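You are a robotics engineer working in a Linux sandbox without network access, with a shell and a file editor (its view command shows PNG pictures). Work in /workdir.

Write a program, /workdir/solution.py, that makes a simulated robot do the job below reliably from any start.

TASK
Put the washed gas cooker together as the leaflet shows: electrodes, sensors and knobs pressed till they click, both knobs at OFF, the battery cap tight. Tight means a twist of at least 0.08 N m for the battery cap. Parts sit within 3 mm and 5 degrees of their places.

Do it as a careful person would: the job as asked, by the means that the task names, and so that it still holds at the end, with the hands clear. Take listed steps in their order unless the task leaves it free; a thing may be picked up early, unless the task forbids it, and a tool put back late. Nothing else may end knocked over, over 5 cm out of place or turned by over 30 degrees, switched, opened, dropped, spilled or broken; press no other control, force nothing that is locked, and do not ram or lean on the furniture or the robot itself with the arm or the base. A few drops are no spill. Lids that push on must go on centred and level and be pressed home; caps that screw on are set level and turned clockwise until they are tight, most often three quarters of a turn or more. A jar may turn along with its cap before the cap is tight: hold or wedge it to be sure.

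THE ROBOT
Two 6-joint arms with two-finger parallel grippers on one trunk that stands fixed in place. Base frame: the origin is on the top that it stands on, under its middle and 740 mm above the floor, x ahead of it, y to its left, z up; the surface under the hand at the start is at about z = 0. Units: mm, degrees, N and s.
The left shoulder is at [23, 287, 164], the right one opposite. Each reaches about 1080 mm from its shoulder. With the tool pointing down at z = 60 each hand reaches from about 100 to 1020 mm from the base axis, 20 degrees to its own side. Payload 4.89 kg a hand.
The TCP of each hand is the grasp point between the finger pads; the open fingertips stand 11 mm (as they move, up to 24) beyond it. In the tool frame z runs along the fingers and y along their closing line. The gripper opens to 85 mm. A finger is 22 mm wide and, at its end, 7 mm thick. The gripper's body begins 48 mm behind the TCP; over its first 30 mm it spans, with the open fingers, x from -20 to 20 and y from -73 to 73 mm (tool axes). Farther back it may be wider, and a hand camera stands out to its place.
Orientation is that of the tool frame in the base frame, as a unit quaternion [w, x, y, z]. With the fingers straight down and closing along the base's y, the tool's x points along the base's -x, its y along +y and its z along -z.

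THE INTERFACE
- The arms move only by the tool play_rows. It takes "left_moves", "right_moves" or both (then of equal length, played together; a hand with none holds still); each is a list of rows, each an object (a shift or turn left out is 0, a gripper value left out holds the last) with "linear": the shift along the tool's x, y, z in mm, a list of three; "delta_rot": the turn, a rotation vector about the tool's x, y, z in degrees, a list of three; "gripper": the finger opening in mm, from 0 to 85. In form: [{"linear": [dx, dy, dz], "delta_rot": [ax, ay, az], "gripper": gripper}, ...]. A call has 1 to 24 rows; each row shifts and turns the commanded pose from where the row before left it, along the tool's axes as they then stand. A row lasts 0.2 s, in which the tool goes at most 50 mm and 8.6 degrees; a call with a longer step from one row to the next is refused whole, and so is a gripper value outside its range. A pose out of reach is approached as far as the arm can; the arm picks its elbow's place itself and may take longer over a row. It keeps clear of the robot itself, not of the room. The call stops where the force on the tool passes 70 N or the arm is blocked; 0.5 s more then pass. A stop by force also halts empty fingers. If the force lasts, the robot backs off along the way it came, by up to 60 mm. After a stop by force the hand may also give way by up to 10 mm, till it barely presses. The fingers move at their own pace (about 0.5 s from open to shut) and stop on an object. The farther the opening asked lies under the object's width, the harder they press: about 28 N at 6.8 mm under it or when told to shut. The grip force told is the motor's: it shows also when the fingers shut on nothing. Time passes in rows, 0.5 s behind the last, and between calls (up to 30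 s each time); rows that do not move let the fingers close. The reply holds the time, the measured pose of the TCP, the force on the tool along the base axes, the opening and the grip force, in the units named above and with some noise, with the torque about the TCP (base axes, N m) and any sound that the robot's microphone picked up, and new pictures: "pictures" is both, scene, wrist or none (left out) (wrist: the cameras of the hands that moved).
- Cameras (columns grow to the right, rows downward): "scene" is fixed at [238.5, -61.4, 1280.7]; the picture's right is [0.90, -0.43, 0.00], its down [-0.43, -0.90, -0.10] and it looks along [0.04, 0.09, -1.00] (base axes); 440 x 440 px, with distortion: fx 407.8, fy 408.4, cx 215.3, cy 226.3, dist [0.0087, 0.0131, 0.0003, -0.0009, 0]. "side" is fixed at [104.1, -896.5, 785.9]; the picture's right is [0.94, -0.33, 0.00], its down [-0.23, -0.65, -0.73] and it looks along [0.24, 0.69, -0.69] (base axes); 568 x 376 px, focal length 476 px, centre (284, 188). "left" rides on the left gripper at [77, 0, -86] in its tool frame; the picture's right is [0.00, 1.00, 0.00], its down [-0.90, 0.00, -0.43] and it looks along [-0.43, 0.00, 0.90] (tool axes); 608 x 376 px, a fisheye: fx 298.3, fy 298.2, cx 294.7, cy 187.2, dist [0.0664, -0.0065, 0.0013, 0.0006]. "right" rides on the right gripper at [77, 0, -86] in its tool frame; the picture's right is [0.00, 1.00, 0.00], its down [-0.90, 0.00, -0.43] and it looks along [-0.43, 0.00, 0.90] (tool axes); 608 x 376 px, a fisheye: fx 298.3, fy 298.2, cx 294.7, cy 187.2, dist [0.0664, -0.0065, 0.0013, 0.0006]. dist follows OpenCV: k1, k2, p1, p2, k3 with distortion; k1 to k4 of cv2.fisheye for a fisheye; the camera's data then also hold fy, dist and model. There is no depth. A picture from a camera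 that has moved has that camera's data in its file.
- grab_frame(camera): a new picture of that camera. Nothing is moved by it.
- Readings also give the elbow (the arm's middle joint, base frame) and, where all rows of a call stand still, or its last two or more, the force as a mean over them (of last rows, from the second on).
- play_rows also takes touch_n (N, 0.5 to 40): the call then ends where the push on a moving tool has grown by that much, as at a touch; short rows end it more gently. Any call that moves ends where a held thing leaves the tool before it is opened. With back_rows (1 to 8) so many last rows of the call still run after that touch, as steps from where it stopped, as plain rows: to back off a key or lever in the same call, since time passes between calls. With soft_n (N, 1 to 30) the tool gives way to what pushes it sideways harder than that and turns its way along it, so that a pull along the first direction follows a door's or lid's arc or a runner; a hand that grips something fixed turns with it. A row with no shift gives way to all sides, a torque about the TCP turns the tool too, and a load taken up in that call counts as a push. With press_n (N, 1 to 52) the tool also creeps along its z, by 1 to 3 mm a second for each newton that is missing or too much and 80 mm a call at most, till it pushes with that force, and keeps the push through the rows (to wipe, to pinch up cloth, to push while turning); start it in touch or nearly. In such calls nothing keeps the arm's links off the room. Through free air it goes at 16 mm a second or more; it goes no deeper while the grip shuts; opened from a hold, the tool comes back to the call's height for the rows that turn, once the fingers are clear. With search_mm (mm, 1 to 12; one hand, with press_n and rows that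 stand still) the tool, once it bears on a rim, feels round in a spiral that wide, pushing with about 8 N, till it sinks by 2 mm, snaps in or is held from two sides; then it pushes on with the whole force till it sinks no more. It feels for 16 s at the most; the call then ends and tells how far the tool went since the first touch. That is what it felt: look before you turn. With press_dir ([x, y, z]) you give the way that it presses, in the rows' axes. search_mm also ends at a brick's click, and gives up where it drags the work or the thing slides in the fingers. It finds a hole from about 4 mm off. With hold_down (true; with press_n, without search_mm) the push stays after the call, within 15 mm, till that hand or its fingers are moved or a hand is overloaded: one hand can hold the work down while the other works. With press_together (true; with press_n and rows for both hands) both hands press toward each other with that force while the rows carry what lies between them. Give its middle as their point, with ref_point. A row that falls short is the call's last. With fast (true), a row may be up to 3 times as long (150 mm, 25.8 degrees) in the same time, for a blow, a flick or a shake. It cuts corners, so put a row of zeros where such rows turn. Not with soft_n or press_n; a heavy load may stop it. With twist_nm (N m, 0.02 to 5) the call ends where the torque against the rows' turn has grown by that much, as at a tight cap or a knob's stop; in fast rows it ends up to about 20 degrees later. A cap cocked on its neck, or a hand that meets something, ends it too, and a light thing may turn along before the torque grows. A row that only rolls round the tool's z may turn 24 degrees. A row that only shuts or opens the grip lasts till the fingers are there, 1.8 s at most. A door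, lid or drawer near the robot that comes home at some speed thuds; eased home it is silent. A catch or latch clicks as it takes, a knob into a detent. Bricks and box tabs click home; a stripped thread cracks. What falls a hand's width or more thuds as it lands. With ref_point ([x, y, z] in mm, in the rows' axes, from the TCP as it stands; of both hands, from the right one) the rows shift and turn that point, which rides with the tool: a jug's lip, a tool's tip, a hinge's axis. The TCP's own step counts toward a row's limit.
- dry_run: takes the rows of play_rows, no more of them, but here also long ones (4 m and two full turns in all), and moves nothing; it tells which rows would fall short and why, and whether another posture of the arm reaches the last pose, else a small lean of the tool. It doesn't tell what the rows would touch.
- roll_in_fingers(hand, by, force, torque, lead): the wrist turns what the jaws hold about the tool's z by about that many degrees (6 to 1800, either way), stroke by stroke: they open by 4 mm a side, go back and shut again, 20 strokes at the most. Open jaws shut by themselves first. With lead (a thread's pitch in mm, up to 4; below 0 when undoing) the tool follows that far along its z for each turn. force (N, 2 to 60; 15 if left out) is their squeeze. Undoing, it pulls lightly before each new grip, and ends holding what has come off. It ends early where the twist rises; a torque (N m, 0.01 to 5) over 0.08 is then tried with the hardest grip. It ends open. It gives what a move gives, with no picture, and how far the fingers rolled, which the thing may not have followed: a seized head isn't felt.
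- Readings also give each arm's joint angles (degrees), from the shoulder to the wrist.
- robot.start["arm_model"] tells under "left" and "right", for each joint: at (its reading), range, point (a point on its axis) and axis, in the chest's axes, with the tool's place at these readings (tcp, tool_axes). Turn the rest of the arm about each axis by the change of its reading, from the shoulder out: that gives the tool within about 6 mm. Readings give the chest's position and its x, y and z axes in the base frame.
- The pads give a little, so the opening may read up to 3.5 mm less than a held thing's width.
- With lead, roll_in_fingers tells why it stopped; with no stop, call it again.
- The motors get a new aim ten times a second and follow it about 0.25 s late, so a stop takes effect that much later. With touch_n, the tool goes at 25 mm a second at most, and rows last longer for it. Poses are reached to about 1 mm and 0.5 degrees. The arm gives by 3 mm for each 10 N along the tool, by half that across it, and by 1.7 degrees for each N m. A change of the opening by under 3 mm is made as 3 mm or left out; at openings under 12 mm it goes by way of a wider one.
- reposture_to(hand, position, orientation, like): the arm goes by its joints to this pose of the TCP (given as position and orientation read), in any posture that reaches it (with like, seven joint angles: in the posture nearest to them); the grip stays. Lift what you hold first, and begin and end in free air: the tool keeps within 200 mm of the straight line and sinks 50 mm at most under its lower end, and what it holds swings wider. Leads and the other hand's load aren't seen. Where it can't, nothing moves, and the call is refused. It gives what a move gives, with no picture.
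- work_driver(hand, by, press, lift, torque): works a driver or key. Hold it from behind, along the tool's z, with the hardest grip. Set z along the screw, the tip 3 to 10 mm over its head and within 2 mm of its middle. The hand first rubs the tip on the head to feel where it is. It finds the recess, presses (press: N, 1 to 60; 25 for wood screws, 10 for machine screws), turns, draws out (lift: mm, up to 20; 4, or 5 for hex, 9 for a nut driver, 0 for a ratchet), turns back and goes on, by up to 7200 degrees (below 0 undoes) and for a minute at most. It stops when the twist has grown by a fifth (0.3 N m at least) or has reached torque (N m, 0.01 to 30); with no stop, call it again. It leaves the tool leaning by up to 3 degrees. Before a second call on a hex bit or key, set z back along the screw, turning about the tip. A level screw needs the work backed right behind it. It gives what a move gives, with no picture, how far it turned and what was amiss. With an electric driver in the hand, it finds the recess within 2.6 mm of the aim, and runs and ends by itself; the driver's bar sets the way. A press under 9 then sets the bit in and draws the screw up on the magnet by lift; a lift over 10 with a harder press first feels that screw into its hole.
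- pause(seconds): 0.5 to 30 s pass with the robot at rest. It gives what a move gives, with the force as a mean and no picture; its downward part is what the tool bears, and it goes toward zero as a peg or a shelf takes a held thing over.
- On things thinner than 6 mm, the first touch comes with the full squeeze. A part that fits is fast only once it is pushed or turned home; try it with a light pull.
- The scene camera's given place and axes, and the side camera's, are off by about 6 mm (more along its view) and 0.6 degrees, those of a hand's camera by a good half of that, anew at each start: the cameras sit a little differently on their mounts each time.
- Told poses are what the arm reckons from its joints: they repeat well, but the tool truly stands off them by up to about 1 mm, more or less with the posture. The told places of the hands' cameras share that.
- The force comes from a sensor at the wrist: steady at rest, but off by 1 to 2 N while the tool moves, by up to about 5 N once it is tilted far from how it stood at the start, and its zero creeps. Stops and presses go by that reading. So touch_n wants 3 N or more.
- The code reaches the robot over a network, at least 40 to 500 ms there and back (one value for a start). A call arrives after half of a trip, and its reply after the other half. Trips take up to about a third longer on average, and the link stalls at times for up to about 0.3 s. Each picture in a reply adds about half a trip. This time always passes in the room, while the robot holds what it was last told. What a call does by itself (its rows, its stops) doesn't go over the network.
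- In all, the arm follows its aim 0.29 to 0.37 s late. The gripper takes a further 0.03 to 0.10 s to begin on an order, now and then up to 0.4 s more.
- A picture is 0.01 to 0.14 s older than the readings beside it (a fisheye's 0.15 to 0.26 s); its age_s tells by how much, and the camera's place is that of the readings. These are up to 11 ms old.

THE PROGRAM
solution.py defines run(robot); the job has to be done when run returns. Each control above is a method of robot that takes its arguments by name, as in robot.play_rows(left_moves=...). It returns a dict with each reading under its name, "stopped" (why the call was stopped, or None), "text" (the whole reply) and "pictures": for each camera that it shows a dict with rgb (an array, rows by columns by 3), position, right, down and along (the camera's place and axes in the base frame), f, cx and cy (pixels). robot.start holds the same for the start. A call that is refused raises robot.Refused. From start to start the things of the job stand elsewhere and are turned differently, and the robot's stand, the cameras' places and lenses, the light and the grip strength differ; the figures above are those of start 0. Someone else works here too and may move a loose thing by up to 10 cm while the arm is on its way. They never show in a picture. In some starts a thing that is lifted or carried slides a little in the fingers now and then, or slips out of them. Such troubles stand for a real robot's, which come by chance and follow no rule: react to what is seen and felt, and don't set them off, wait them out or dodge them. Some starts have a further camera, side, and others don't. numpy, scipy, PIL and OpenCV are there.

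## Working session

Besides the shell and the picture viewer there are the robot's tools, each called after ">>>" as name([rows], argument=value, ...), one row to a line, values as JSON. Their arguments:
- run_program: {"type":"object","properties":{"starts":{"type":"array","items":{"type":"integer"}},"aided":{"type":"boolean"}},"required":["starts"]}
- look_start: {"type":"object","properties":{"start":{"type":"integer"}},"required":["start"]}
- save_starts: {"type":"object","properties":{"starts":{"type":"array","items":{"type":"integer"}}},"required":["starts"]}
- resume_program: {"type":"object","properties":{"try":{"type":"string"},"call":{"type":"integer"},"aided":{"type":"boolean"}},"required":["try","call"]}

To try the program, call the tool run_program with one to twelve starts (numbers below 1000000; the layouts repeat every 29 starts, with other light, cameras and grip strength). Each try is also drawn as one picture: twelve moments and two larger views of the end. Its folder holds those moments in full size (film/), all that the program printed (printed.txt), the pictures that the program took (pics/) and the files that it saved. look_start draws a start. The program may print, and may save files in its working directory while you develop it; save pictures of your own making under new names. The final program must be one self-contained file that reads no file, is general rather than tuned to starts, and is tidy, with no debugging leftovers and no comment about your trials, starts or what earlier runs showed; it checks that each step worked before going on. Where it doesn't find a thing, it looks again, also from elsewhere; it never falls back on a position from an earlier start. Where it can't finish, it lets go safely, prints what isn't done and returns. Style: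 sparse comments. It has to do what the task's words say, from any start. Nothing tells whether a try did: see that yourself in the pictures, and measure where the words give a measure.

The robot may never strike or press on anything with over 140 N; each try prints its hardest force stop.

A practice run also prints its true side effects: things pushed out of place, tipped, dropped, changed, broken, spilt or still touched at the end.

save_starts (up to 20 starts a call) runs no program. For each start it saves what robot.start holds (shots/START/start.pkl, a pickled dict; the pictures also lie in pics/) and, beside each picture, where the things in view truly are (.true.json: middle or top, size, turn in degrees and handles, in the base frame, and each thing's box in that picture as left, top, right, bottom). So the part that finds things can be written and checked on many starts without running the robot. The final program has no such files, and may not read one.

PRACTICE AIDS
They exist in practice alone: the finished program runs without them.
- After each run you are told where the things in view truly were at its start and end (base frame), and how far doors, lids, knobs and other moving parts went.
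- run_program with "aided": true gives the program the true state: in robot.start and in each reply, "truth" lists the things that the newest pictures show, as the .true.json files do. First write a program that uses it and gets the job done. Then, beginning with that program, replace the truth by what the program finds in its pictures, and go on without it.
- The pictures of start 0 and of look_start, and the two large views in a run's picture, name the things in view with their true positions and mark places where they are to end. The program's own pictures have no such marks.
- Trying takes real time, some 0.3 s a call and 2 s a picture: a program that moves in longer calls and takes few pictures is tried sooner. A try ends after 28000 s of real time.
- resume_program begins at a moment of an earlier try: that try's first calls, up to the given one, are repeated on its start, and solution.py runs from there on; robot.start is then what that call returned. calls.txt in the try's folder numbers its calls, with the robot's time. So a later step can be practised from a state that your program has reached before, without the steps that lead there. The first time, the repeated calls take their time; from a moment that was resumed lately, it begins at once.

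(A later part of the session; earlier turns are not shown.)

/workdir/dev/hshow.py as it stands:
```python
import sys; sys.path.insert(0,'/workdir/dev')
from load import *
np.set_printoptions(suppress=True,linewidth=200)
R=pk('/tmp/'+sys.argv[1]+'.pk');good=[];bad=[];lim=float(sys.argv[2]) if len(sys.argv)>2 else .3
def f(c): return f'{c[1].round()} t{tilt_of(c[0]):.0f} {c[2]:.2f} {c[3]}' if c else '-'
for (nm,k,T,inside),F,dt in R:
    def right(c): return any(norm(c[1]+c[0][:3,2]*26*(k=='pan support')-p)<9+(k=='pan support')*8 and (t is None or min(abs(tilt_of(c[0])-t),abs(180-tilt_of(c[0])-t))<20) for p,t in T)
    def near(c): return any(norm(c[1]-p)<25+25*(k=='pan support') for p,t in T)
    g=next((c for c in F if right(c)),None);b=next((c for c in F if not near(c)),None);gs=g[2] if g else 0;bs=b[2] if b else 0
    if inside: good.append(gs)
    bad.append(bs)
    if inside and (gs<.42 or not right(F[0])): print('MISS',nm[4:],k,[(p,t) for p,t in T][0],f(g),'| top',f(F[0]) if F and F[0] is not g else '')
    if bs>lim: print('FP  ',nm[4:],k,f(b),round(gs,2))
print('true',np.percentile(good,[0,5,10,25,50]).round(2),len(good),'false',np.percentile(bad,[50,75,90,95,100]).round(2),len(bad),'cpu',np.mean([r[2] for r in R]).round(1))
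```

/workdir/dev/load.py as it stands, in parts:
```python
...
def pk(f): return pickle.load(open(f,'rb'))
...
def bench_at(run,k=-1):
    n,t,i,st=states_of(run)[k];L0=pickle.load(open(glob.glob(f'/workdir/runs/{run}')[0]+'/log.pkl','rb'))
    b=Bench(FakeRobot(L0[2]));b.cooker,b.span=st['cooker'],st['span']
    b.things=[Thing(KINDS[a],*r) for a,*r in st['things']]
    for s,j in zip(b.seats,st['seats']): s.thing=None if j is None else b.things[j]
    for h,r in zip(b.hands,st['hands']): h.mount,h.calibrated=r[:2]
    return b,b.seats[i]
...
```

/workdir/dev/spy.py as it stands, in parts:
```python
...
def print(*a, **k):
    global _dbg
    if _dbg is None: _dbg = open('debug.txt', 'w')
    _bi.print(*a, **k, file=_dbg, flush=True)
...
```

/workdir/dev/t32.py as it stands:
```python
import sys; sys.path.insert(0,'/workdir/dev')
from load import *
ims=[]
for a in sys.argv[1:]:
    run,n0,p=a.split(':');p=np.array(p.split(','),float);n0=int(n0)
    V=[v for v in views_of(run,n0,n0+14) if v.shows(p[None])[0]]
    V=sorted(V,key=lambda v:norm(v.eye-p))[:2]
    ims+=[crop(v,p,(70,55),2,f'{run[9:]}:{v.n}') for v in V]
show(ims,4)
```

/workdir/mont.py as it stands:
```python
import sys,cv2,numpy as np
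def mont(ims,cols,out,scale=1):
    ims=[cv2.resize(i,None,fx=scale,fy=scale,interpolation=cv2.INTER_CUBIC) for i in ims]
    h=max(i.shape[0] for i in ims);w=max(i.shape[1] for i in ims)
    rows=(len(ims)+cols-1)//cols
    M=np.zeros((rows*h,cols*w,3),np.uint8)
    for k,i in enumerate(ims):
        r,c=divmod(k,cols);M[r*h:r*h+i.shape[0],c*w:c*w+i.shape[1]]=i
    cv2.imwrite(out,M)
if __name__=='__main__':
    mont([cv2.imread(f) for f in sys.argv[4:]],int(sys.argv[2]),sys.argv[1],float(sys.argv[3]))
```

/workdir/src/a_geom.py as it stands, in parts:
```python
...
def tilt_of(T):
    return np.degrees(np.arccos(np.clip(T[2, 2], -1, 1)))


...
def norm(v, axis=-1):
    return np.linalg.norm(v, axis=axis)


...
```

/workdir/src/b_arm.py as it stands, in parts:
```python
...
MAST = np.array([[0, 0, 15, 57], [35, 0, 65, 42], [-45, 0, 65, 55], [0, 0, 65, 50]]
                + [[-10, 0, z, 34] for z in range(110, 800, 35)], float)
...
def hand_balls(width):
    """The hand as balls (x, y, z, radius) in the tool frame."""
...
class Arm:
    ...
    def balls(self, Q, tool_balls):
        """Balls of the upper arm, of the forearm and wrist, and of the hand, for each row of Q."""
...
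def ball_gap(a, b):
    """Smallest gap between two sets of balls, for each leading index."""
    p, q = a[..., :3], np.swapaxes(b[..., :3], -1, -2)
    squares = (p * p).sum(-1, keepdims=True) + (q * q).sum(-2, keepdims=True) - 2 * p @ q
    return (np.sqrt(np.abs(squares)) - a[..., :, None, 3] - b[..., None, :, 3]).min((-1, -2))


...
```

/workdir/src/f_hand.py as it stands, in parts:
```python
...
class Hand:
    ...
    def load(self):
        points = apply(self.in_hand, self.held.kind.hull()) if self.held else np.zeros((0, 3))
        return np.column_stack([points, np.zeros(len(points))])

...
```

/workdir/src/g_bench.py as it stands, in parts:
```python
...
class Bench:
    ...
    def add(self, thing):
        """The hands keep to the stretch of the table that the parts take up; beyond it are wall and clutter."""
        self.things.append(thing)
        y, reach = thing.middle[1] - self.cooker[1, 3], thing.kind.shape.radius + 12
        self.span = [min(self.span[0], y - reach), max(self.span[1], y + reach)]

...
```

>>> run_program(starts=[29,30,31,32,33,35,36,37,38,42,44,45])

```text
start 29: the simulator could not run this start; take another

start 30: the simulator could not run this start; take another

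start 31: the program ran to its end; ended at 963 s after 312 calls; force stops 0; side effects: none; picture: runs/022_start31/film.png
truly, at the start (base frame, mm): gas cooker body middle [457.0, 194.0, 43.0], turned -88.0 degrees; large spill ring middle [207.0, 515.0, 8.0], turned -172.0 degrees; large burner head middle [404.0, -369.0, 10.0], turned -92.0 degrees; large flame ring middle [335.0, 664.0, 6.0], turned -38.0 degrees; large burner cap middle [427.0, -223.0, 7.0], turned -4.0 degrees; pan support middle [563.0, 522.0, 30.0], turned -77.0 degrees; knob bezel middle [139.0, 139.0, 4.0], turned 27.0 degrees; small spill ring middle [138.0, -191.0, 8.0], turned -28.0 degrees; small burner head middle [238.0, 733.0, 10.0], turned -121.0 degrees; small flame ring middle [159.0, -56.0, 6.0], turned -105.0 degrees; small burner cap middle [368.0, 541.0, 7.0], turned 46.0 degrees; pan support middle [580.0, -131.0, 30.0], turned -97.0 degrees; knob bezel middle [264.0, -310.0, 4.0], turned 175.0 degrees; ignition battery middle [219.0, 318.0, 25.0], turned -161.0 degrees; white spark electrode middle [180.0, 297.0, 5.0], turned 78.0 degrees; copper flame sensor middle [141.0, 247.0, 5.0], turned -8.0 degrees
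truly, at the end (base frame, mm): gas cooker body middle [457.0, 194.0, 43.0], turned -88.0 degrees; large spill ring middle [486.0, 297.0, 70.0], turned 39.0 degrees; large burner head middle [485.0, 298.0, 78.0], turned 90.0 degrees; large flame ring middle [485.0, 298.0, 89.0], turned -97.0 degrees; large burner cap middle [486.0, 298.0, 96.0], turned 44.0 degrees; pan support middle [485.0, 298.0, 92.0], turned -88.0 degrees; knob bezel middle [362.0, 294.0, 66.0], turned 75.0 degrees; small spill ring middle [492.0, 91.0, 70.0], turned -101.0 degrees; small burner head middle [491.0, 91.0, 78.0], turned 167.0 degrees; small flame ring middle [492.0, 91.0, 89.0], turned -43.0 degrees; small burner cap middle [492.0, 92.0, 96.0], turned 3.0 degrees; pan support middle [492.0, 91.0, 92.0], turned -88.0 degrees; knob bezel middle [369.0, 87.0, 66.0], turned -78.0 degrees; ignition battery middle [365.0, 191.0, 57.0], turned -129.0 degrees; white spark electrode middle [511.0, 326.0, 86.0], turned 98.0 degrees; gas knob middle [369.0, 88.0, 83.0], turned -90.0 degrees
seated 20 retries 3 drops 0 0 skipped []

start 32: the simulator could not run this start; take another

start 33: the simulator could not run this start; take another

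start 35: the simulator could not run this start; take another

start 36: the simulator could not run this start; take another

start 37: the simulator could not run this start; take another

start 38: the simulator could not run this start; take another

start 42: the program ran to its end; ended at 1402 s after 360 calls; force stops 0; side effects: gc bezel0 is still touched; picture: runs/022_start42/film.png
truly, at the start (base frame, mm): gas cooker body middle [456.0, 186.0, 43.0], turned -91.0 degrees; large spill ring middle [350.0, 517.0, 8.0], turned -96.0 degrees; large burner head middle [233.0, -108.0, 10.0], turned 121.0 degrees; large flame ring middle [218.0, 728.0, 6.0], turned -173.0 degrees; large burner cap middle [382.0, -110.0, 7.0], turned -77.0 degrees; pan support middle [577.0, 537.0, 30.0], turned -18.0 degrees; knob bezel middle [54.0, 543.0, 4.0], turned 77.0 degrees; small spill ring middle [110.0, -189.0, 8.0], turned -80.0 degrees; small burner head middle [237.0, 533.0, 10.0], turned -94.0 degrees; small flame ring middle [483.0, -297.0, 6.0], turned -125.0 degrees; small burner cap middle [344.0, 655.0, 7.0], turned -71.0 degrees; pan support middle [522.0, -151.0, 30.0], turned 6.0 degrees; knob bezel middle [232.0, -219.0, 4.0], turned -55.0 degrees; ignition battery middle [149.0, 243.0, 25.0], turned -37.0 degrees; white spark electrode middle [246.0, 265.0, 4.0], turned -175.0 degrees; copper flame sensor middle [172.0, 141.0, 5.0], turned -145.0 degrees
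truly, at the end (base frame, mm): gas cooker body middle [456.0, 186.0, 43.0], turned -91.0 degrees; large spill ring middle [490.0, 288.0, 70.0], turned -171.0 degrees; large burner head middle [489.0, 289.0, 78.0], turned 167.0 degrees; large flame ring middle [489.0, 289.0, 89.0], turned 96.0 degrees; large burner cap middle [490.0, 289.0, 96.0], turned -32.0 degrees; pan support middle [490.0, 289.0, 92.0], turned -1.0 degrees; knob bezel middle [52.0, 543.0, 16.0], turned 78.0 degrees; small spill ring middle [486.0, 82.0, 70.0], turned -156.0 degrees; small burner head middle [486.0, 82.0, 78.0], turned -154.0 degrees; small flame ring middle [487.0, 82.0, 89.0], turned -80.0 degrees; small burner cap middle [487.0, 82.0, 96.0], turned -132.0 degrees; pan support middle [486.0, 82.0, 92.0], turned 89.0 degrees; knob bezel middle [367.0, 291.0, 66.0], turned 50.0 degrees; ignition battery middle [149.0, 243.0, 25.0], turned -37.0 degrees; copper flame sensor middle [516.0, 261.0, 86.0], turned 69.0 degrees; gas knob middle [185.0, 306.0, 12.0], turned 35.0 degrees
seated 15 retries 33 drops 0 0 skipped []

start 44: the simulator could not run this start; take another

start 45: the simulator could not run this start; take another
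```

```bash
cd /workdir; ls runs | grep 022; ls runs/022_start29 2>/dev/null; cat /tmp/foot.log | tail -5; free -m; df -h /workdir /tmp | tail -2; python3 dev/story.py '022_start*' | cut -c1-500; sed -n '/^== 15 /,$p' runs/022_start42/debug.txt | cut -c1-250 | head -40
```

```text
022_start29
022_start30
022_start31
022_start32
022_start33
022_start35
022_start36
022_start37
022_start38
022_start42
022_start44
022_start45
debug.txt
hunts.pkl
log.pkl
pics
printed.txt
solution.py
states.pkl
               total        used        free      shared  buff/cache   available
Mem:            3984         378        3385          13         453        3606
Swap:              0           0           0
/dev/vda        252G   11G   71G  13% /
/dev/vda        252G   11G   71G  13% /
##### 022_start29
##### 022_start30
##### 022_start31
0 senso #36: Dl pr-8.6 seen0.48 ok pushT
14 bezel #229: Dl look0.4 ok
##### 022_start32
##### 022_start33
##### 022_start35
##### 022_start36
##### 022_start37
##### 022_start38
##### 022_start42
3 elect #98: srch <room> | srch <room> | Sl look0.38 | Sl | Sl look0.31 ex(241,-33,25 t132 0.24) COMB(243,-35,26 t101 0.26) COMB(329,-24,26 t103 0.27) COMB COMB(246,265,5 t83 0.38) COMB(255,-33,25 t90 0.3) COMB(333,-24,24 t42 0.24) COMB(410,-431,17 t11 0.23) <it is not in the hand> | srch <room> | Sl sd | Dl ok
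4 ring #189: Dl ok ex(489,288,69 t0 0.63)
14 bezel #311: Dl look0.36 srch | Dl ok
15 bezel #329: Dl <stop> | <stop> | <stop> | <stop> | <stop> | <stop> | <stop> | <stop> | <stop> | <stop> | <stop> | <stop> | <stop> | <stop> | <stop> | <stop> | <stop> | <stop> | <stop> | <stop> | <stop> | <stop> | <stop> | <stop> <knob bezel, battery, g>
##### 022_start44
##### 022_start45
== 15 knob bezel 0 # 329 1342.9
  plan direct left [ 54. 542.   4.] tilt 0 10.5 53 55 [  71. -122.   27.] 20.6 [362.  85.  62.] 0
  look [ 52.3 542.5  -0. ] [2.2 0. ] 0.6  False
  at [-0.2  0.2 -0.2] [ 2.2  1.  -0.1]
  shut [-0.3  0.1 -0.4] [2. 0. 4.] 53.2
   #334 play_rows {'touch_n': 10} None {'left hand out of reach, approached as far as the arm can': "row 4 (row 4: the arm would meet the robot's body; short by 5.0 mm and 0.0 degrees)"}
  lifted [ 1.9  1.  -1. ] 53.2 12
   #335 play_rows {} None {'left hand out of reach, approached as far as the arm can': "row 1 (row 1: the arm would meet the robot's body; short by 19.0 mm and 0.0 degrees)"}
knob bezel: the left arm was stopped on its way
== 15 knob bezel 1 # 335 1358.2
   #336 play_rows {} None {'left hand out of reach, approached as far as the arm can': "row 1 (row 1: the arm would meet the robot's body; short by 18.0 mm and 0.0 degrees)"}
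knob bezel: the left arm was stopped on its way
== 15 knob bezel 2 # 336 1360.1
   #337 play_rows {} None {'left hand out of reach, approached as far as the arm can': "row 1 (row 1: the arm would meet the robot's body; short by 18.0 mm and 0.0 degrees)"}
knob bezel: the left arm was stopped on its way
== 15 knob bezel 3 # 337 1361.8
   #338 play_rows {} None {'left hand out of reach, approached as far as the arm can': "row 1 (row 1: the arm would meet the robot's body; short by 18.0 mm and 0.0 degrees)"}
knob bezel: the left arm was stopped on its way
== 15 knob bezel 4 # 338 1363.7
   #339 play_rows {} None {'left hand out of reach, approached as far as the arm can': "row 1 (row 1: the arm would meet the robot's body; short by 18.0 mm and 0.0 degrees)"}
knob bezel: the left arm was stopped on its way
== 15 knob bezel 5 # 339 1365.5
   #340 play_rows {} None {'left hand out of reach, approached as far as the arm can': "row 1 (row 1: the arm would meet the robot's body; short by 18.0 mm and 0.0 degrees)"}
knob bezel: the left arm was stopped on its way
== 15 knob bezel 6 # 340 1367.3
   #341 play_rows {} None {'left hand out of reach, approached as far as the arm can': "row 1 (row 1: the arm would meet the robot's body; short by 18.0 mm and 0.0 degrees)"}
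knob bezel: the left arm was stopped on its way
== 15 knob bezel 7 # 341 1369.1
   #342 play_rows {} None {'left hand out of reach, approached as far as the arm can': "row 1 (row 1: the arm would meet the robot's body; short by 18.0 mm and 0.0 degrees)"}
knob bezel: the left arm was stopped on its way
== 15 knob bezel 8 # 342 1370.9
   #343 play_rows {} None {'left hand out of reach, approached as far as the arm can': "row 1 (row 1: the arm would meet the robot's body; short by 18.0 mm and 0.0 degrees)"}
knob bezel: the left arm was stopped on its way
== 15 knob bezel 9 # 343 1372.7
   #344 play_rows {} None {'left hand out of reach, approached as far as the arm can': "row 1 (row 1: the arm would meet the robot's body; short by 18.0 mm and 0.0 degrees)"}
knob bezel: the left arm was stopped on its way
== 15 knob bezel 10 # 344 1374.5
   #345 play_rows {} None {'left hand out of reach, approached as far as the arm can': "row 1 (row 1: the arm would meet the robot's body; short by 18.0 mm and 0.0 degrees)"}
knob bezel: the left arm was stopped on its way
== 15 knob bezel 11 # 345 1376.3
```

```bash
cd /workdir && for s in 29 30 32 33 35 36 37 38 44 45; do echo "$s: $(wc -l < runs/022_start$s/debug.txt) $(stat -c %y runs/022_start$s/debug.txt | cut -c12-19) $(grep '^==' runs/022_start$s/debug.txt | tail -1) | $(tail -1 runs/022_start$s/debug.txt | cut -c1-100) | $(cat runs/022_start$s/printed.txt | tail -2)"; done; stat -c '%y %n' runs/022_start{31,42}/debug.txt; ls -la /tmp/foot.*; pgrep -af heval; python3 dev/hshow.py foot 0.45 | tail -20; python3 dev/hshow.py r5 0.45 | tail -1; dmesg 2>/dev/null | tail -5; cat dev/t33.py; grep -h "would meet" runs/0{1[5-9],2}*/debug.txt | wc -l;  grep -l "would meet" runs/0{1[5-9],2}*/debug.txt
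```

```text
29: 19 19:08:29  |   found battery [244.   1.  29.] 0 0.59 | 
30: 19 19:09:27  |   found battery [138. -19.  25.] 0 0.82 | 
32: 19 19:09:32  |   found battery [174. 149.  25.] 0 0.61 | 
33: 19 19:09:05  |   found battery [ 186. -149.   25.] 0 0.7 | 
35: 18 19:09:10  |   found battery cap [ 146. -261.   12.] 0 0.67 | 
36: 19 19:18:20  |   found battery [279. -71.  25.] 0 0.72 | 
37: 19 19:18:14  |   found battery [259. -24.  25.] 0 0.64 | 
38: 19 19:18:08  |   found battery [109. 581.  25.] 0 0.74 | 
44: 18 19:09:10  |   found battery cap [ 182. -188.   12.] 0 0.82 | 
45: 18 19:08:39  |   found battery cap [ 278. -190.   12.] 0 0.86 | 
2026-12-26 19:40:58.353234680 +0000 runs/022_start31/debug.txt
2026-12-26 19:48:24.477253497 +0000 runs/022_start42/debug.txt
-rw-r--r-- 1 agent agent       0 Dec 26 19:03 /tmp/foot.log
-rw-r--r-- 1 agent agent 3070506 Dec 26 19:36 /tmp/foot.pk
FP   start9_246 small flame ring [483. 712.  38.] t90 0.45 [ 0.59  1.73  0.53 -3.39 -0.03  0.    0.  ] 0
MISS start9_323 large burner cap (array([477., 602.,  96.]), 0) - | top [516. 435.  91.] t90 0.21 [ 0.27  1.73  0.54 -3.26 -6.62  0.    0.  ]
MISS start9_334 large burner cap (array([477., 602.,  96.]), 0) [477. 603.  94.] t0 0.00 None | top [509. 660.  91.] t90 0.12 [ 0.15  2.08  0.58 -3.07  0.79  0.    0.  ]
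FP   start11_48 flame sensor [ 84. 146.   4.] t90 0.69 [ 0.71  2.4   0.92 -0.44 -3.81  0.    0.35] 0.74
FP   start11_53 flame sensor [ 83. 147.   4.] t90 0.68 [ 0.74  2.4   0.76 -1.08 -3.81  0.    0.48] 0.68
MISS start15_160 flame sensor (array([ 220., -112.,    4.]), None) [ 220. -113.   -1.] t82 0.20 [ 0.35  2.07  0.75 -6.25 -4.4   0.    0.19] | top [317.  12.  67.] t112 0.27 [ 0.34  2.4   0.5  -2.67  0.21  0.    0.55]
MISS start15_170 flame sensor (array([ 220., -112.,    4.]), None) [ 220. -109.    0.] t119 0.11 [ 0.38  2.04  0.4  -9.27 -4.4   0.    0.37] | top [319.  13.  67.] t119 0.30 [ 0.35  2.4   0.7  -3.83 -0.39  0.    0.6 ]
true [0.   0.47 0.53 0.59 0.65] 160 false [0.22 0.27 0.31 0.35 0.69] 221 cpu 10.8
true [0.   0.51 0.55 0.6  0.66] 160 false [0.23 0.3  0.33 0.38 0.7 ] 221 cpu 11.2
import sys; sys.path.insert(0,'/workdir/dev')
from t31 import *
def case(run,n):
    S=states_of(run);k=max(i for i,s in enumerate(S) if s[0]<=n);return job_at(run,k)
if __name__=='__main__':
  for a in sys.argv[1:]:
    run,n=a.split(':');j,seat=case(run,int(n));b=j.bench;print(a,seat.kind.name,[h.calibrated for h in b.hands],b.hands[0].arm.base.round())
    for t in b.loose:
        if t.kind is seat.kind:
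            print(' ',t.middle.round(),'head',round(heading_of(t.pose[:3,2])),'picks',len(j.planner.picks(t,None,t.kind.shifting_holds(t),5)));best_why(b,t,t.kind.shifting_holds(t),t.turned(),1)
29
runs/017_start4/debug.txt
runs/018_start8/debug.txt
runs/022_start42/debug.txt
```

```bash
cd /workdir && for r in 017_start4 018_start8; do grep -B3 -A2 -m2 "would meet" runs/$r/debug.txt | cut -c1-220; done; cat > /tmp/t.py <<'E'
import sys; sys.path.insert(0,'/workdir/dev')
from load import *
np.set_printoptions(suppress=True,precision=0,linewidth=200)
H=pk('/workdir/dev/selfhits.pkl');print(type(H),len(H),str(H[0])[:400])
for run in ('017_start4','018_start8','022_start42'):
    b,_=bench_at(run,0);f=open(f'runs/{run}/log.pkl','rb');n=0;c=0
    while c<2:
        try: e=pickle.load(f)
        except Exception: break
        if 'would meet' in e[2].get('text',''):
            c+=1
            h=[h for h in b.hands if h.side+'_moves' in e[1]][0];q=np.delete(e[2][h.side+'_joint angles'],2);w=e[2][h.side+'_width']
            near,far,hb=h.arm.balls(q,hand_balls(w))
            own=np.concatenate([near[0,:8],h.arm.column-[0,0,0,13],MAST])
            for nm,B in(('hand',hb[0]),('far',far[0,5:])):
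                D=norm(B[:,None,:3]-own[None,:,:3])-B[:,None,3]-own[None,:,3];i,j=np.unravel_index(D.argmin(),D.shape)
                print(run,n,h.side,q,nm,i,B[i],j,own[j],round(D.min(),1))
            print('   hand-far',ball_gap(hb[:,1:4],far[:,:9]),e[2][h.side+'_position'])
        n+=1
E
python3 /tmp/t.py; grep -l selfhits dev/*.py
```

```text
== 4 large spill ring 1 # 124 379.9
  LOST at [473. 111. 133.]
  missing ['large spill ring'] 3
   #155 play_rows {'pictures': 'wrist'} None {'left hand out of reach, approached as far as the arm can': "row 8 (row 8: the arm would meet the robot's body; short by 32.0 mm and 0.0 degrees)"}
  missing ['large spill ring'] 23
large spill ring: it had to be sought
  look [ 190.1 -442.3    0. ] [0.3 0. ] 0.73  False
  at [-0.2 -1.2 -0.9] [-0.1  1.8  2.5]
  shut [ 0.3 -1.1 -0.6] [-0.4  1.9  2.3] 58.4
   #293 play_rows {'touch_n': 10} None {'right hand out of reach, approached as far as the arm can': "row 4 (row 4: the arm would meet the robot's body; short by 5.0 mm and 0.0 degrees)"}
  lifted [-0.3  1.6  0.7] 58.4 13
  INJECT row 20 of 24
<class 'list'> 209 ((-24, 'hand', 'mast', 3, 5), array([[  1.,  -0.,  -0.,  58.],
       [ -0.,  -1.,  -0., -19.],
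       [ -0.,   0.,  -1.,  40.],
       [  0.,   0.,   0.,   1.]]), array([ 69.,   5., 134., 134.,  87., -93.]))
017_start4 155 left [-40. -53. 128.  75.  90.   4.] hand 61 [215. 431. 269.   0.] 1 [150. 315. 164.  68.] 101.7
017_start4 155 left [-40. -53. 128.  75.  90.   4.] far 0 [ 42. 395. 503.  44.] 5 [  4. 191. 309.  56.] 184.4
   hand-far [89.] [253.1, 408.5, 279.2]
018_start8 293 right [-15.  -9. 152. 110. 119. -37.] hand 62 [ 162. -418.   31.    0.] 8 [  60. -420.   10.   64.] 39.9
018_start8 293 right [-15.  -9. 152. 110. 119. -37.] far 5 [ 242. -331.  280.   46.] 3 [  77. -282.  282.   56.] 70.2
   hand-far [37.] [197.4, -438.6, 38.0]
022_start42 334 left [-102.  -10.  152.  109.  117.  -34.] hand 31 [ 75. 515.  28.   0.] 8 [ 60. 420.  10.  64.] 33.6
022_start42 334 left [-102.  -10.  152.  109.  117.  -34.] far 5 [159. 596. 280.  46.] 2 [197. 440. 223.  56.] 68.7
   hand-far [42.] [56.7, 549.9, 35.4]
022_start42 335 left [-102.  -10.  152.  109.  117.  -34.] hand 31 [ 75. 515.  28.   0.] 8 [ 60. 420.  10.  64.] 33.6
022_start42 335 left [-102.  -10.  152.  109.  117.  -34.] far 5 [159. 596. 280.  46.] 2 [197. 440. 223.  56.] 68.7
   hand-far [42.] [56.7, 549.9, 35.4]
dev/t4.py
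```

```bash
cd /workdir && cat > /tmp/t.py <<'E'
import sys; sys.path.insert(0,'/workdir/dev')
from load import *
np.set_printoptions(suppress=True,precision=0,linewidth=200)
rows=[]
for d in sorted(glob.glob('/workdir/runs/0*_start*')):
    run=os.path.basename(d)
    if int(run[:3])<14 or not os.path.exists(d+'/log.pkl'): continue
    f=open(d+'/log.pkl','rb');n=0
    while True:
        try: e=pickle.load(f)
        except Exception: break
        for s in('left','right'):
            if s+'_moves' in e[1]:
                q=np.delete(e[2][s+'_joint angles'],2)
                if q[2]>148.5: rows.append((q[2],run,n,q,'would meet' in e[2]['text']))
        n+=1
b,_=bench_at('021_start25',0);arm=b.hands[1].arm
seen=set()
for q2,run,n,q,m in sorted(rows,key=lambda r:-r[0]):
    if (run,n//6) in seen: continue
    seen.add((run,n//6))
    near,far,hb=arm.balls(q,hand_balls(50));own=np.concatenate([near[0,:8],arm.column-[0,0,0,13]])
    print(round(q2,1),run,n,q,m,[round(float(x)) for x in (ball_gap(hb[0,:4],own),ball_gap(far[0,5:],own),ball_gap(hb[0,1:4],far[0,:9]))],(norm(hb[0,:4,None,:3]-own[None,:,:3])-hb[0,:4,None,3]-own[None,:,3]).min(1))
    if len(seen)>26: break
H=pk('/workdir/dev/selfhits.pkl')
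import collections
print(collections.Counter((h[0][1],h[0][2]) for h in H))
for h in sorted(H,key=lambda h:-h[0][0])[:14]: print(h[0],h[2])
E
python3 /tmp/t.py
```

```text
156.4 020_start13 115 [  4. -20. 156. 127.  98. -42.] False [58, 40, 66] [ 95.  58.  87. 144.]
156.1 017_start3 56 [ 33. -14. 156. 143.  90.  52.] False [111, 40, 118] [129. 111. 127. 178.]
156.1 020_start13 122 [ -0. -20. 156. 125.  95. -22.] False [41, 42, 73] [ 90.  41.  71. 148.]
156.1 020_start13 129 [ -1. -21. 156. 124.  95. -22.] False [40, 43, 73] [ 88.  40.  70. 147.]
156.0 016_start3 51 [ 33. -14. 156. 142.  90.  52.] False [111, 41, 119] [129. 111. 127. 178.]
156.0 020_start13 108 [ -0. -21. 156. 124.  94. -18.] False [35, 43, 75] [ 88.  35.  67. 147.]
155.9 017_start1 356 [ 46. -17. 156. 139.  90.   1.] False [64, 41, 88] [123.  64.  96. 186.]
155.9 017_start6 443 [-102.  -19.  156.  126.   95.  -26.] False [46, 43, 71] [ 94.  46.  77. 151.]
155.9 017_start6 444 [-102.  -19.  156.  126.   95.  -26.] False [46, 43, 71] [ 94.  46.  77. 151.]
155.9 018_start11 94 [ 56. -13. 156. 143.  90. -43.] False [100, 41, 77] [131. 100. 122. 183.]
155.9 018_start13 295 [-66. -21. 156. 124.  94. -20.] False [39, 44, 74] [ 89.  39.  69. 148.]
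155.9 018_start14 375 [-16. -20. 156. 124.  93. -16.] False [34, 44, 77] [ 89.  34.  67. 149.]
155.8 016_start4 287 [-16. -14. 156. 118. 113. 139.] False [69, 46, 62] [ 82. 156. 145.  69.]
155.8 016_start4 288 [-16. -14. 156. 118. 112. 139.] False [68, 46, 62] [ 82. 156. 145.  68.]
155.8 018_start11 36 [  55.  -35.  156.  121.   90. -145.] False [65, 45, 109] [ 82. 173. 158.  65.]
155.8 018_start12 453 [  4. -21. 156. 115.  99. 156.] False [51, 46, 77] [ 68. 160. 145.  51.]
155.8 018_start16 154 [   8.  -35.  156.  121.   90. -152.] False [61, 45, 105] [ 82. 177. 160.  61.]
155.8 018_start3 148 [ 50.  -8. 156. 173.  91.   1.] False [138, 42, 87] [185. 138. 160. 247.]
155.8 018_start8 334 [-74. -19. 156. 125.  93. -14.] False [36, 44, 78] [ 92.  36.  69. 153.]
155.8 021_start18 126 [  4. -12. 156. 143.  90.   4.] False [75, 42, 89] [133.  75. 105. 196.]
155.8 021_start21 314 [ 21. -20. 156. 127.  98. -46.] False [67, 44, 67] [ 98.  67.  94. 146.]
155.8 021_start22 188 [-60. -12. 156. 144.  90.   0.] False [75, 42, 87] [134.  75. 106. 196.]
155.8 021_start23 140 [ -6. -18. 156. 131.  95.  55.] False [88, 43, 113] [107.  88. 105. 155.]
155.7 018_start16 96 [ 42. -13. 156. 143.  90. -48.] False [107, 42, 77] [133. 107. 128. 183.]
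155.7 018_start5 61 [ 61.   8. 156. 186. 103.  29.] False [172, 43, 90] [203. 172. 187. 259.]
155.7 018_start9 97 [-64.  -9. 156. 135. 118. -67.] False [122, 43, 40] [122. 123. 134. 155.]
155.7 020_start6 59 [ -58.  -19.  156.  129.   92. -103.] False [103, 44, 103] [103. 149. 150. 114.]
Counter({('hand', 'near'): 128, ('hand', 'mast'): 35, ('far', 'near'): 27, ('hand', 'col'): 17, ('far', 'mast'): 2})
(36, 'hand', 'near', 7, 1) [-96. -21. 148.  96. 113. 141.]
(33, 'far', 'near', 10, 2) [  22.  -30.  158.  114.  104. -108.]
(30, 'hand', 'col', 42, 2) [ -84.  -20.  147.   88.   98. -153.]
(29, 'far', 'near', 10, 2) [ 21. -35. 159. 112.  96. 145.]
(28, 'far', 'near', 10, 2) [  18.  -34.  159.  117.   95. -128.]
(28, 'hand', 'col', 62, 1) [-19. -20. 150. 100. 120. -58.]
(28, 'far', 'near', 10, 2) [  54.  -30.  159.  116.  107. -109.]
(27, 'far', 'near', 10, 2) [-27. -29. 159. 121. 106. -43.]
(27, 'hand', 'col', 10, 0) [-40. -13. 152. 102. 110. 146.]
(27, 'far', 'near', 10, 2) [ -49.  -31.  159.  119.  103. -141.]
(26, 'far', 'near', 10, 2) [-61. -29. 159. 122. 106. 129.]
(26, 'far', 'near', 10, 2) [-78. -27. 159. 116. 102. 119.]
(26, 'far', 'near', 10, 2) [-14. -31. 159. 123.  94. -92.]
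(26, 'far', 'near', 10, 2) [ 37. -28. 159. 117.  95. -68.]
```

```bash
cd /workdir && sed -n '/^== 3 spark electrode 0/,/^== 4/p' runs/022_start42/debug.txt | cut -c1-150 | grep -v "#[0-9]* play" | grep -v "fallen.*\] tilt [0-9]* 0.[01]" | head -90; grep "found spark" runs/022_start42/debug.txt | head -2; python3 dev/t32.py 022_start42:98:246,265,5 022_start42:108:246,265,5 022_start42:108:241,-33,25 022_start42:170:246,265,5
```

```text
== 3 spark electrode 0 # 98 387.0
  found spark electrode [247. 266.   4.] -81 0.62
  missing [] 2
spark electrode: there is no room to grip it
== 3 spark electrode 1 # 101 411.3
  found spark electrode [244. -90.  25.] 114 0.42
  missing [] 3
spark electrode: there is no room to grip it
== 3 spark electrode 2 # 104 435.3
  plan shift left [244. -90.  25.] tilt 90 0.0 9 55 [ 98. 151.  -0.] 27.6 [ 318. -188.    4.] 90
  look [224.4 -81.6  24.8] [ 35.3 129. ] 0.38 [0.9  1.01] False
== 3 spark electrode 3 # 105 443.1
  plan shift left [240. -86.  25.] tilt 90 0.0 9 55 [ -24. -178.   -0.] 29.2 [156.  78.   4.] 90
  look [247.4 -80.   24.8] [ 23.  149.7] 0.42 [0.95 0.62] False
== 3 spark electrode 4 # 106 449.3
  plan shift left [231. -84.  25.] tilt 90 0.0 9 55 [-24. 178.   0.] 28.5 [ 318. -188.    4.] 90
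  look [248.1 -81.2  24.8] [1.4 5.5] 0.31 [0.53 0.38] False
  at [-0.  -0.1  0.8] [-0.9 -0.8  1.5]
  shut [ 0.1 -0.   0.6] [-0.5  0.   0.9] 0.0
  hunt examine spark electrode [232. -84.  25.] 4 # 118 cpu 103
  fallen? [241. -33.  25.] tilt 132 0.24 [ 0.41  2.14  0.13 -3.64 -4.19  0.    0.47]
  hunt verify spark electrode [241. -33.  25.] 8 # 123 cpu 110
  fallen? [243. -35.  26.] tilt 101 0.26 [ 0.36  4.81  0.45 -4.13 -3.54  0.    0.1 ]
  fallen? [247. -14.  26.] tilt 79 0.24 [ 0.28  4.63  0.68 -3.27 -4.25  0.    1.02]
  hunt verify spark electrode [309.  -4.  11.] 12 # 128 cpu 117
  fallen? [329. -24.  26.] tilt 103 0.27 [ 0.41  4.44  0.25 -2.74  0.3   0.    0.25]
  fallen? [311.  -5.   7.] tilt 103 0.24 [ 0.35  4.41  0.26 -2.92 -3.31  0.    0.2 ]
  fallen? [312.  26.  26.] tilt 102 0.22 [ 0.43  3.86  0.04 -3.18 -0.74  0.    0.19]
  hunt comb spark electrode [232. -84.  25.] 9 # 138 cpu 127
  fallen? [ 100. -246.   12.] tilt 50 0.26 [ 0.3   3.43  0.63 -2.76 -0.85  0.    0.26]
  fallen? [ -58. -218.    4.] tilt 90 0.21 [ 0.38  1.2   0.26 -1.84 -3.85  0.    0.05]
  fallen? [ 122. -134.   11.] tilt 90 0.25 [ 0.37  1.81  0.33 -3.2  -0.5   0.    0.42]
  fallen? [  95. -132.   16.] tilt 114 0.2 [ 0.29  2.27  0.28 -3.3   2.17  0.    0.12]
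  fallen? [-82. 182.  16.] tilt 0 0 
  fallen? [-82. 203.  16.] tilt 0 0 
  fallen? [-121.  252.   16.] tilt 0 0 
  fallen? [ 253. -411.    4.] tilt 90 0.22 [ 0.52  1.56  0.   -2.65 -4.27  0.    0.57]
  fallen? [ 257. -413.    7.] tilt 74 0.22 [ 0.52  1.52  0.   -1.2  -2.72  0.    0.4 ]
  fallen? [ 231. -414.    1.] tilt 90 0.2 [ 0.47  1.53  0.   -3.46 -4.4   0.    0.2 ]
  fallen? [235. -21.  34.] tilt 42 0.32 [ 0.46  2.7   0.29 -3.09  1.77  0.    0.31]
  fallen? [350. -25.  26.] tilt 82 0.26 [ 0.33  3.11  0.45 -3.38  0.88  0.    0.13]
  fallen? [369. -23.  21.] tilt 147 0.26 [ 0.38  2.02  0.3  -3.71 -1.11  0.    0.2 ]
  fallen? [244. 267.   7.] tilt 104 0.34 [ 0.62  1.67  0.76 -1.82 -2.68  0.    0.41]
  fallen? [244. 267.   7.] tilt 104 0.33 [ 0.61  1.66  0.78 -1.83 -2.69  0.    0.41]
  fallen? [245. 264.   5.] tilt 114 0.28 [ 0.55  1.73  0.67 -3.78 -2.42  0.    0.4 ]
  fallen? [ 412. -432.    5.] tilt 108 0.27 [ 0.63  1.2   0.07 -2.74 -3.17  0.    0.65]
  fallen? [ 424. -425.    6.] tilt 75 0.24 [ 0.66  1.07  0.   -0.31 -1.21  0.    1.12]
  fallen? [ 512. -209.   14.] tilt 145 0.23 [0.43 2.28 0.19 1.32 6.08 0.   0.11]
  fallen? [360. -24.  24.] tilt 117 0.31 [ 0.46  2.02  0.27 -2.6  -0.54  0.    0.24]
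  fallen? [387. -25.  26.] tilt 83 0.25 [ 0.4   2.22  0.25 -3.91  1.28  0.    0.18]
  fallen? [355. -24.  26.] tilt 78 0.25 [ 0.4   1.98  0.18 -2.71 -0.    0.    0.04]
  hunt verify spark electrode [244. 267.   7.] 13 # 144 cpu 165
  fallen? [246. 265.   5.] tilt 83 0.38 [ 0.6   3.61  0.94 -1.79 -3.81  0.    0.37]
  fallen? [245. 266.   8.] tilt 69 0.31 [ 0.5   3.61  0.94 -1.59  0.99  0.    0.36]
  fallen? [246. 268.  12.] tilt 51 0.28 [ 0.46  4.16  0.89 -1.11  0.88  0.    0.31]
  hunt verify spark electrode [235. -21.  34.] 17 # 149 cpu 171
  fallen? [255. -33.  25.] tilt 90 0.3 [ 0.38  4.66  0.51 -3.65 -4.36  0.    0.09]
  fallen? [237. -20.  35.] tilt 37 0.23 [ 0.32  4.81  0.36 -3.42  0.99  0.    0.55]
  fallen? [233. -35.   6.] tilt 76 0.2 [ 0.31  4.47  0.25 -3.61 -3.45  0.    0.32]
  hunt verify spark electrode [360. -24.  24.] 21 # 154 cpu 179
  fallen? [333. -24.  24.] tilt 42 0.24 [ 0.36  4.42  0.24 -2.83  0.5   0.    0.15]
  fallen? [338. -23.  22.] tilt 66 0.21 [ 0.37  4.22  0.12 -3.21 -0.75  0.    0.16]
  fallen? [373. -24.  24.] tilt 90 0.21 [ 0.4   3.23  0.05 -3.56  0.    0.    0.13]
  hunt verify spark electrode [ 412. -432.    5.] 25 # 159 cpu 190
  fallen? [ 410. -431.   17.] tilt 11 0.23 [ 0.45  3.61  0.28 -0.1   1.04  0.    0.  ]
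  fallen? [ 418. -424.    6.] tilt 99 0.23 [ 0.36  2.98  0.21 -0.57 -2.71  0.    0.17]
  fallen? [ 411. -424.   17.] tilt 10 0.2 [0.4  3.59 0.24 2.14 0.86 0.   0.  ]
spark electrode: it is not in the hand
== 3 spark electrode 5 # 159 773.1
  found spark electrode [246. 266.   4.] -86 0.31
  missing [] 3
spark electrode: there is no room to grip it
== 3 spark electrode 6 # 163 803.5
  plan shift left [246. 266.   4.] tilt 90 12.4 32 55 [ -16. -170.   -1.] 64.2 [184. 175.   4.] 90
  look [244.4 281.3   4.4] [0.9 1. ] 0.59 [0.86 0.56] False
  at [-0.2 -0.3  0.9] [-0.3 -0.6  0.3]
  shut [-0.3 -0.4  0.4] [-0.4 -0.2  1.3] 32.4
  lifted [ 0.2 -0.4 -0.7] 32.4 49
  set down [0.7 0.3 0.2] [-0.1 -0.7  0.4] 32.4
== 3 spark electrode 7 # 175 859.4
  plan direct left [170. 166.   4.] tilt 90 1.7 9 55 [-40. 150.   9.] 13.4 [508. 104.  68.] 0
  look [184.9 174.1   4.4] [0.8 1.8] 0.66 [1.2  0.56] False
  at [ 0.3 -0.4  0.3] [-0.5 -0.5  1.7]
  shut [ 0.3 -0.4  0.3] [-0.5 -0.5  1.5] 8.9
  lifted [-0.6 -0.5  0.7] 8.9 50
  in hand [ 0.9 -0.1 -0. ] 0.56 slid [-0.3  0.3 -4.7] 0.66 8.9
  cooker [-1.6 -0.1  1.3] [-0.01  0.09  0.69] 0.7 0.26
  down [0.5 0.  1.6] [3.5 1.7 1.8] 8.9 False
  pressed [ 1.2 -0.7  0.4] [ 1.2  0.9 22.6] 8.9 True
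  cooker [-1.  -0.3  1.1] [-0.01  0.09  0.58] 0.68 0.45
  found spark electrode [247. 265.   4.] -84 0.6
  found spark electrode [197. 241.   4.] 47 0.65
```

View /tmp/a.png

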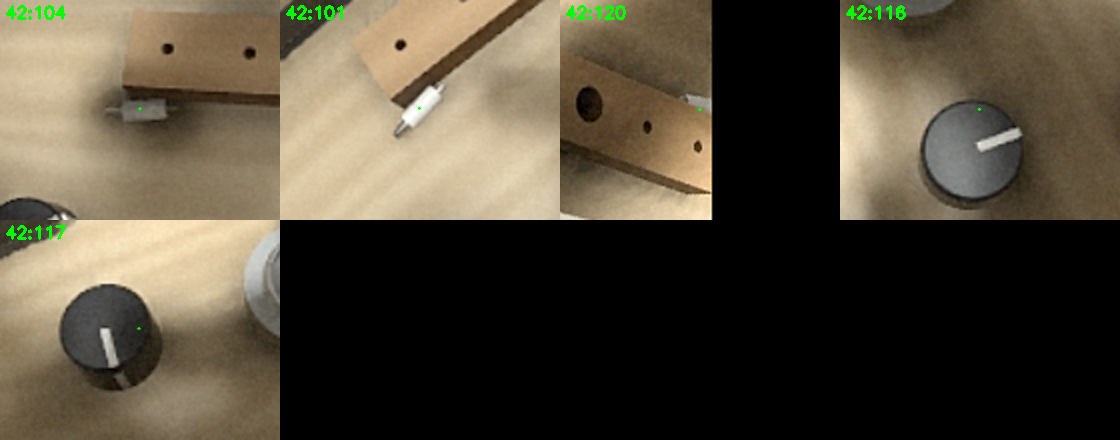

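```bash
cd /workdir && cat > /tmp/t.py <<'E'
import sys; sys.path.insert(0,'/workdir/dev')
from load import *
np.set_printoptions(suppress=True,linewidth=200,precision=2)
A,B=pk('/tmp/r5.pk'),pk('/tmp/foot.pk')
B={r[0][0]:r for r in B}
for (nm,k,T,inside),F,dt in A:
    if not inside or nm not in B: continue
    def best(F): return next((c for c in F if any(norm(c[1]+c[0][:3,2]*26*(k=='pan support')-p)<9+(k=='pan support')*8 for p,t in T)),None)
    a,b=best(F),best(B[nm][1])
    sa,sb=(c[2] if c else 0 for c in(a,b))
    if abs(sa-sb)>.06: print(nm,k,round(sa,2),round(sb,2),a and (a[1].round(),round(tilt_of(a[0])),a[3]),b and (b[1].round(),round(tilt_of(b[0])),b[3]))
E
python3 /tmp/t.py; cat dev/t31.py
```

```text
018_start3_247 small burner head 0.74 0.64 (array([ 86., 269.,  10.]), 0, array([  0.84,   1.2 ,   0.82,   0.36, -14.12,   0.  ,   0.  ])) (array([ 86., 269.,  10.]), 0, array([  0.84,   1.2 ,   0.82,   0.36, -14.12,   0.  ,   0.  ]))
018_start3_276 large flame ring 0.73 0.64 (array([469., 112.,  92.]), 7, array([  0.87,   1.11,   0.79,  -0.09, -21.16,   1.  ,   0.  ])) (array([469., 112.,  92.]), 7, array([  0.87,   1.11,   0.79,  -0.09, -21.16,   1.  ,   0.  ]))
018_start3_281 large flame ring 0.77 0.67 (array([469., 112.,  92.]), 173, array([  0.89,   1.1 ,   0.85,   0.21, -21.86,   0.  ,   0.  ])) (array([469., 112.,  92.]), 173, array([  0.89,   1.1 ,   0.85,   0.21, -21.86,   0.  ,   0.  ]))
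018_start3_361 large burner cap 0.62 0.53 (array([467., 106.,  95.]), 0, array([  0.82,   0.94,   0.67,  -6.13, -28.92,   1.  ,   0.  ])) (array([467., 106.,  95.]), 0, array([  0.82,   0.94,   0.67,  -6.13, -28.92,   1.  ,   0.  ]))
018_start5_308 large burner cap 0.57 0.49 (array([483., 155.,  95.]), 0, array([  0.77,   0.92,   0.67,  -5.9 , -28.92,   1.  ,   0.  ])) (array([483., 155.,  95.]), 0, array([  0.77,   0.92,   0.67,  -5.9 , -28.92,   1.  ,   0.  ]))
018_start7_42 flame sensor 0.7 0.61 (array([434., 218.,   7.]), 106, array([ 0.78,  1.37,  0.75, -0.92, -1.82,  0.  ,  0.43])) (array([434., 218.,   7.]), 106, array([ 0.78,  1.37,  0.75, -0.92, -1.82,  0.  ,  0.43]))
018_start7_52 flame sensor 0.66 0.57 (array([434., 218.,   4.]), 90, array([ 0.84,  0.94,  0.81, -1.73, -3.78,  0.  ,  0.41])) (array([434., 218.,   4.]), 90, array([ 0.84,  0.94,  0.81, -1.73, -3.78,  0.  ,  0.41]))
018_start8_190 spark electrode 0.51 0.44 (array([124., 128.,  14.]), 83, array([ 0.64,  1.04,  0.69,  0.3 , -1.01,  0.  ,  0.98])) (array([124., 128.,  14.]), 83, array([ 0.65,  1.07,  0.69,  0.41, -1.05,  0.  ,  1.  ]))
018_start8_199 spark electrode 0.57 0.5 (array([128., 121.,  12.]), 81, array([ 0.7 ,  2.07,  0.53, -1.68, -3.33,  0.  ,  0.44])) (array([128., 119.,  15.]), 101, array([ 0.61,  2.26,  0.56,  1.95, -2.57,  0.  ,  0.44]))
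018_start8_407 large burner cap 0.61 0.53 (array([474., 167.,  94.]), 0, array([  0.79,   0.96,   0.7 ,  -7.15, -28.88,   1.  ,   0.  ])) (array([474., 167.,  94.]), 0, array([  0.79,   0.96,   0.7 ,  -7.15, -28.88,   1.  ,   0.  ]))
018_start9_318 large burner cap 0.7 0.61 (array([478., 602.,  94.]), 0, array([  0.88,   0.87,   0.9 ,  -7.14, -28.88,   1.  ,   0.  ])) (array([478., 602.,  94.]), 0, array([  0.88,   0.87,   0.9 ,  -7.14, -28.88,   1.  ,   0.  ]))
018_start9_349 small burner cap 0.67 0.58 (array([478., 397.,  95.]), 0, array([  0.89,   0.75,   0.89,  -6.76, -21.81,   1.  ,   0.  ])) (array([478., 397.,  95.]), 0, array([  0.89,   0.75,   0.89,  -6.76, -21.81,   1.  ,   0.  ]))
018_start9_425 battery 0.55 0.76 (array([123., 566.,   7.]), 90, array([ 0.82,  2.4 ,  0.27, -0.63, -4.11,  0.  ,  0.  ])) (array([122., 566.,   7.]), 90, array([ 0.81,  2.4 ,  0.81, -0.57, -4.11,  0.  ,  0.  ]))
018_start9_430 battery 0.63 0.85 (array([122., 567.,   7.]), 90, array([ 0.9 ,  2.4 ,  0.3 , -1.13, -5.18,  0.  ,  0.  ])) (array([122., 566.,   7.]), 90, array([ 0.88,  2.4 ,  0.91, -0.76, -4.11,  0.  ,  0.  ]))
018_start11_211 spark electrode 0.66 0.58 (array([307., 233.,   4.]), 90, array([ 0.67,  1.72,  0.95, -2.73, -3.81,  0.  ,  0.2 ])) (array([305., 236.,   4.]), 90, array([ 0.63,  1.8 ,  0.9 , -1.5 , -3.81,  0.  ,  0.27]))
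018_start13_341 large burner cap 0.69 0.6 (array([490., 290.,  95.]), 0, array([  0.82,   1.08,   0.83,  -6.39, -28.9 ,   1.  ,   0.  ])) (array([490., 290.,  95.]), 0, array([  0.82,   1.08,   0.83,  -6.39, -28.9 ,   1.  ,   0.  ]))
018_start15_53 flame sensor 0.56 0.43 (array([ 220., -113.,    4.]), 90, array([ 0.59,  2.26,  0.87, -0.88, -3.83,  0.  ,  0.31])) (array([ 223., -112.,    5.]), 83, array([ 0.48,  2.13,  0.72, -1.69, -3.49,  0.  ,  0.24]))
import sys,time; sys.path.insert(0,'/workdir/dev')
from load import *
def job_at(run,k=-1):
    b,seat=bench_at(run,k);j=Job.__new__(Job);j.bench=b;j.scout=Scout(b);j.tracker=Tracker(b);j.planner=Planner(b);j.tracker.hunt=lambda t:None
    return j,seat
def tryit(j,seat):
    t0=time.time()
    try: j.plan=j.choose(seat)
    except Trouble as e: print('  TROUBLE',e)
    print('   t',round(time.time()-t0,1))
if __name__=='__main__':
    for run in('017_start3','017_start5'):
        j,seat=job_at(run);print(run,seat.kind.name);tryit(j,seat)
    S=states_of('017_start1')
    for k,(n,t,i,st) in enumerate(S):
        if i in(4,6,8,10,12,14,17,19) and S[k-1][2]!=i:
            for name,att in(('over',turn(Y,180)),('side',turn(Y,90)),('lean',turn(Y,40))):
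                j,seat=job_at('017_start1',k);ts=[t for t in j.bench.loose if t.kind is seat.kind]
                for t in ts[1:]: j.bench.things.remove(t)
                t=ts[0];t.pose=shift(*t.middle[:2])@t.kind.laid(att);print(seat.kind.name,name);tryit(j,seat)
    j,seat=job_at('017_start1',-1)
    for s in j.bench.seats:
        if s.kind.clicks:
            top=shift(z=s.kind.shape.height);holds=[Hold(top@facing(0,l)@shift(y=3.5,z=-fingertip(0)),0,0,abs(l)) for l in(0,8,-8)]
            print(s.kind.name,[round(p.cost,1) for p in j.planner.picks(s.thing,None,holds,1)])
```

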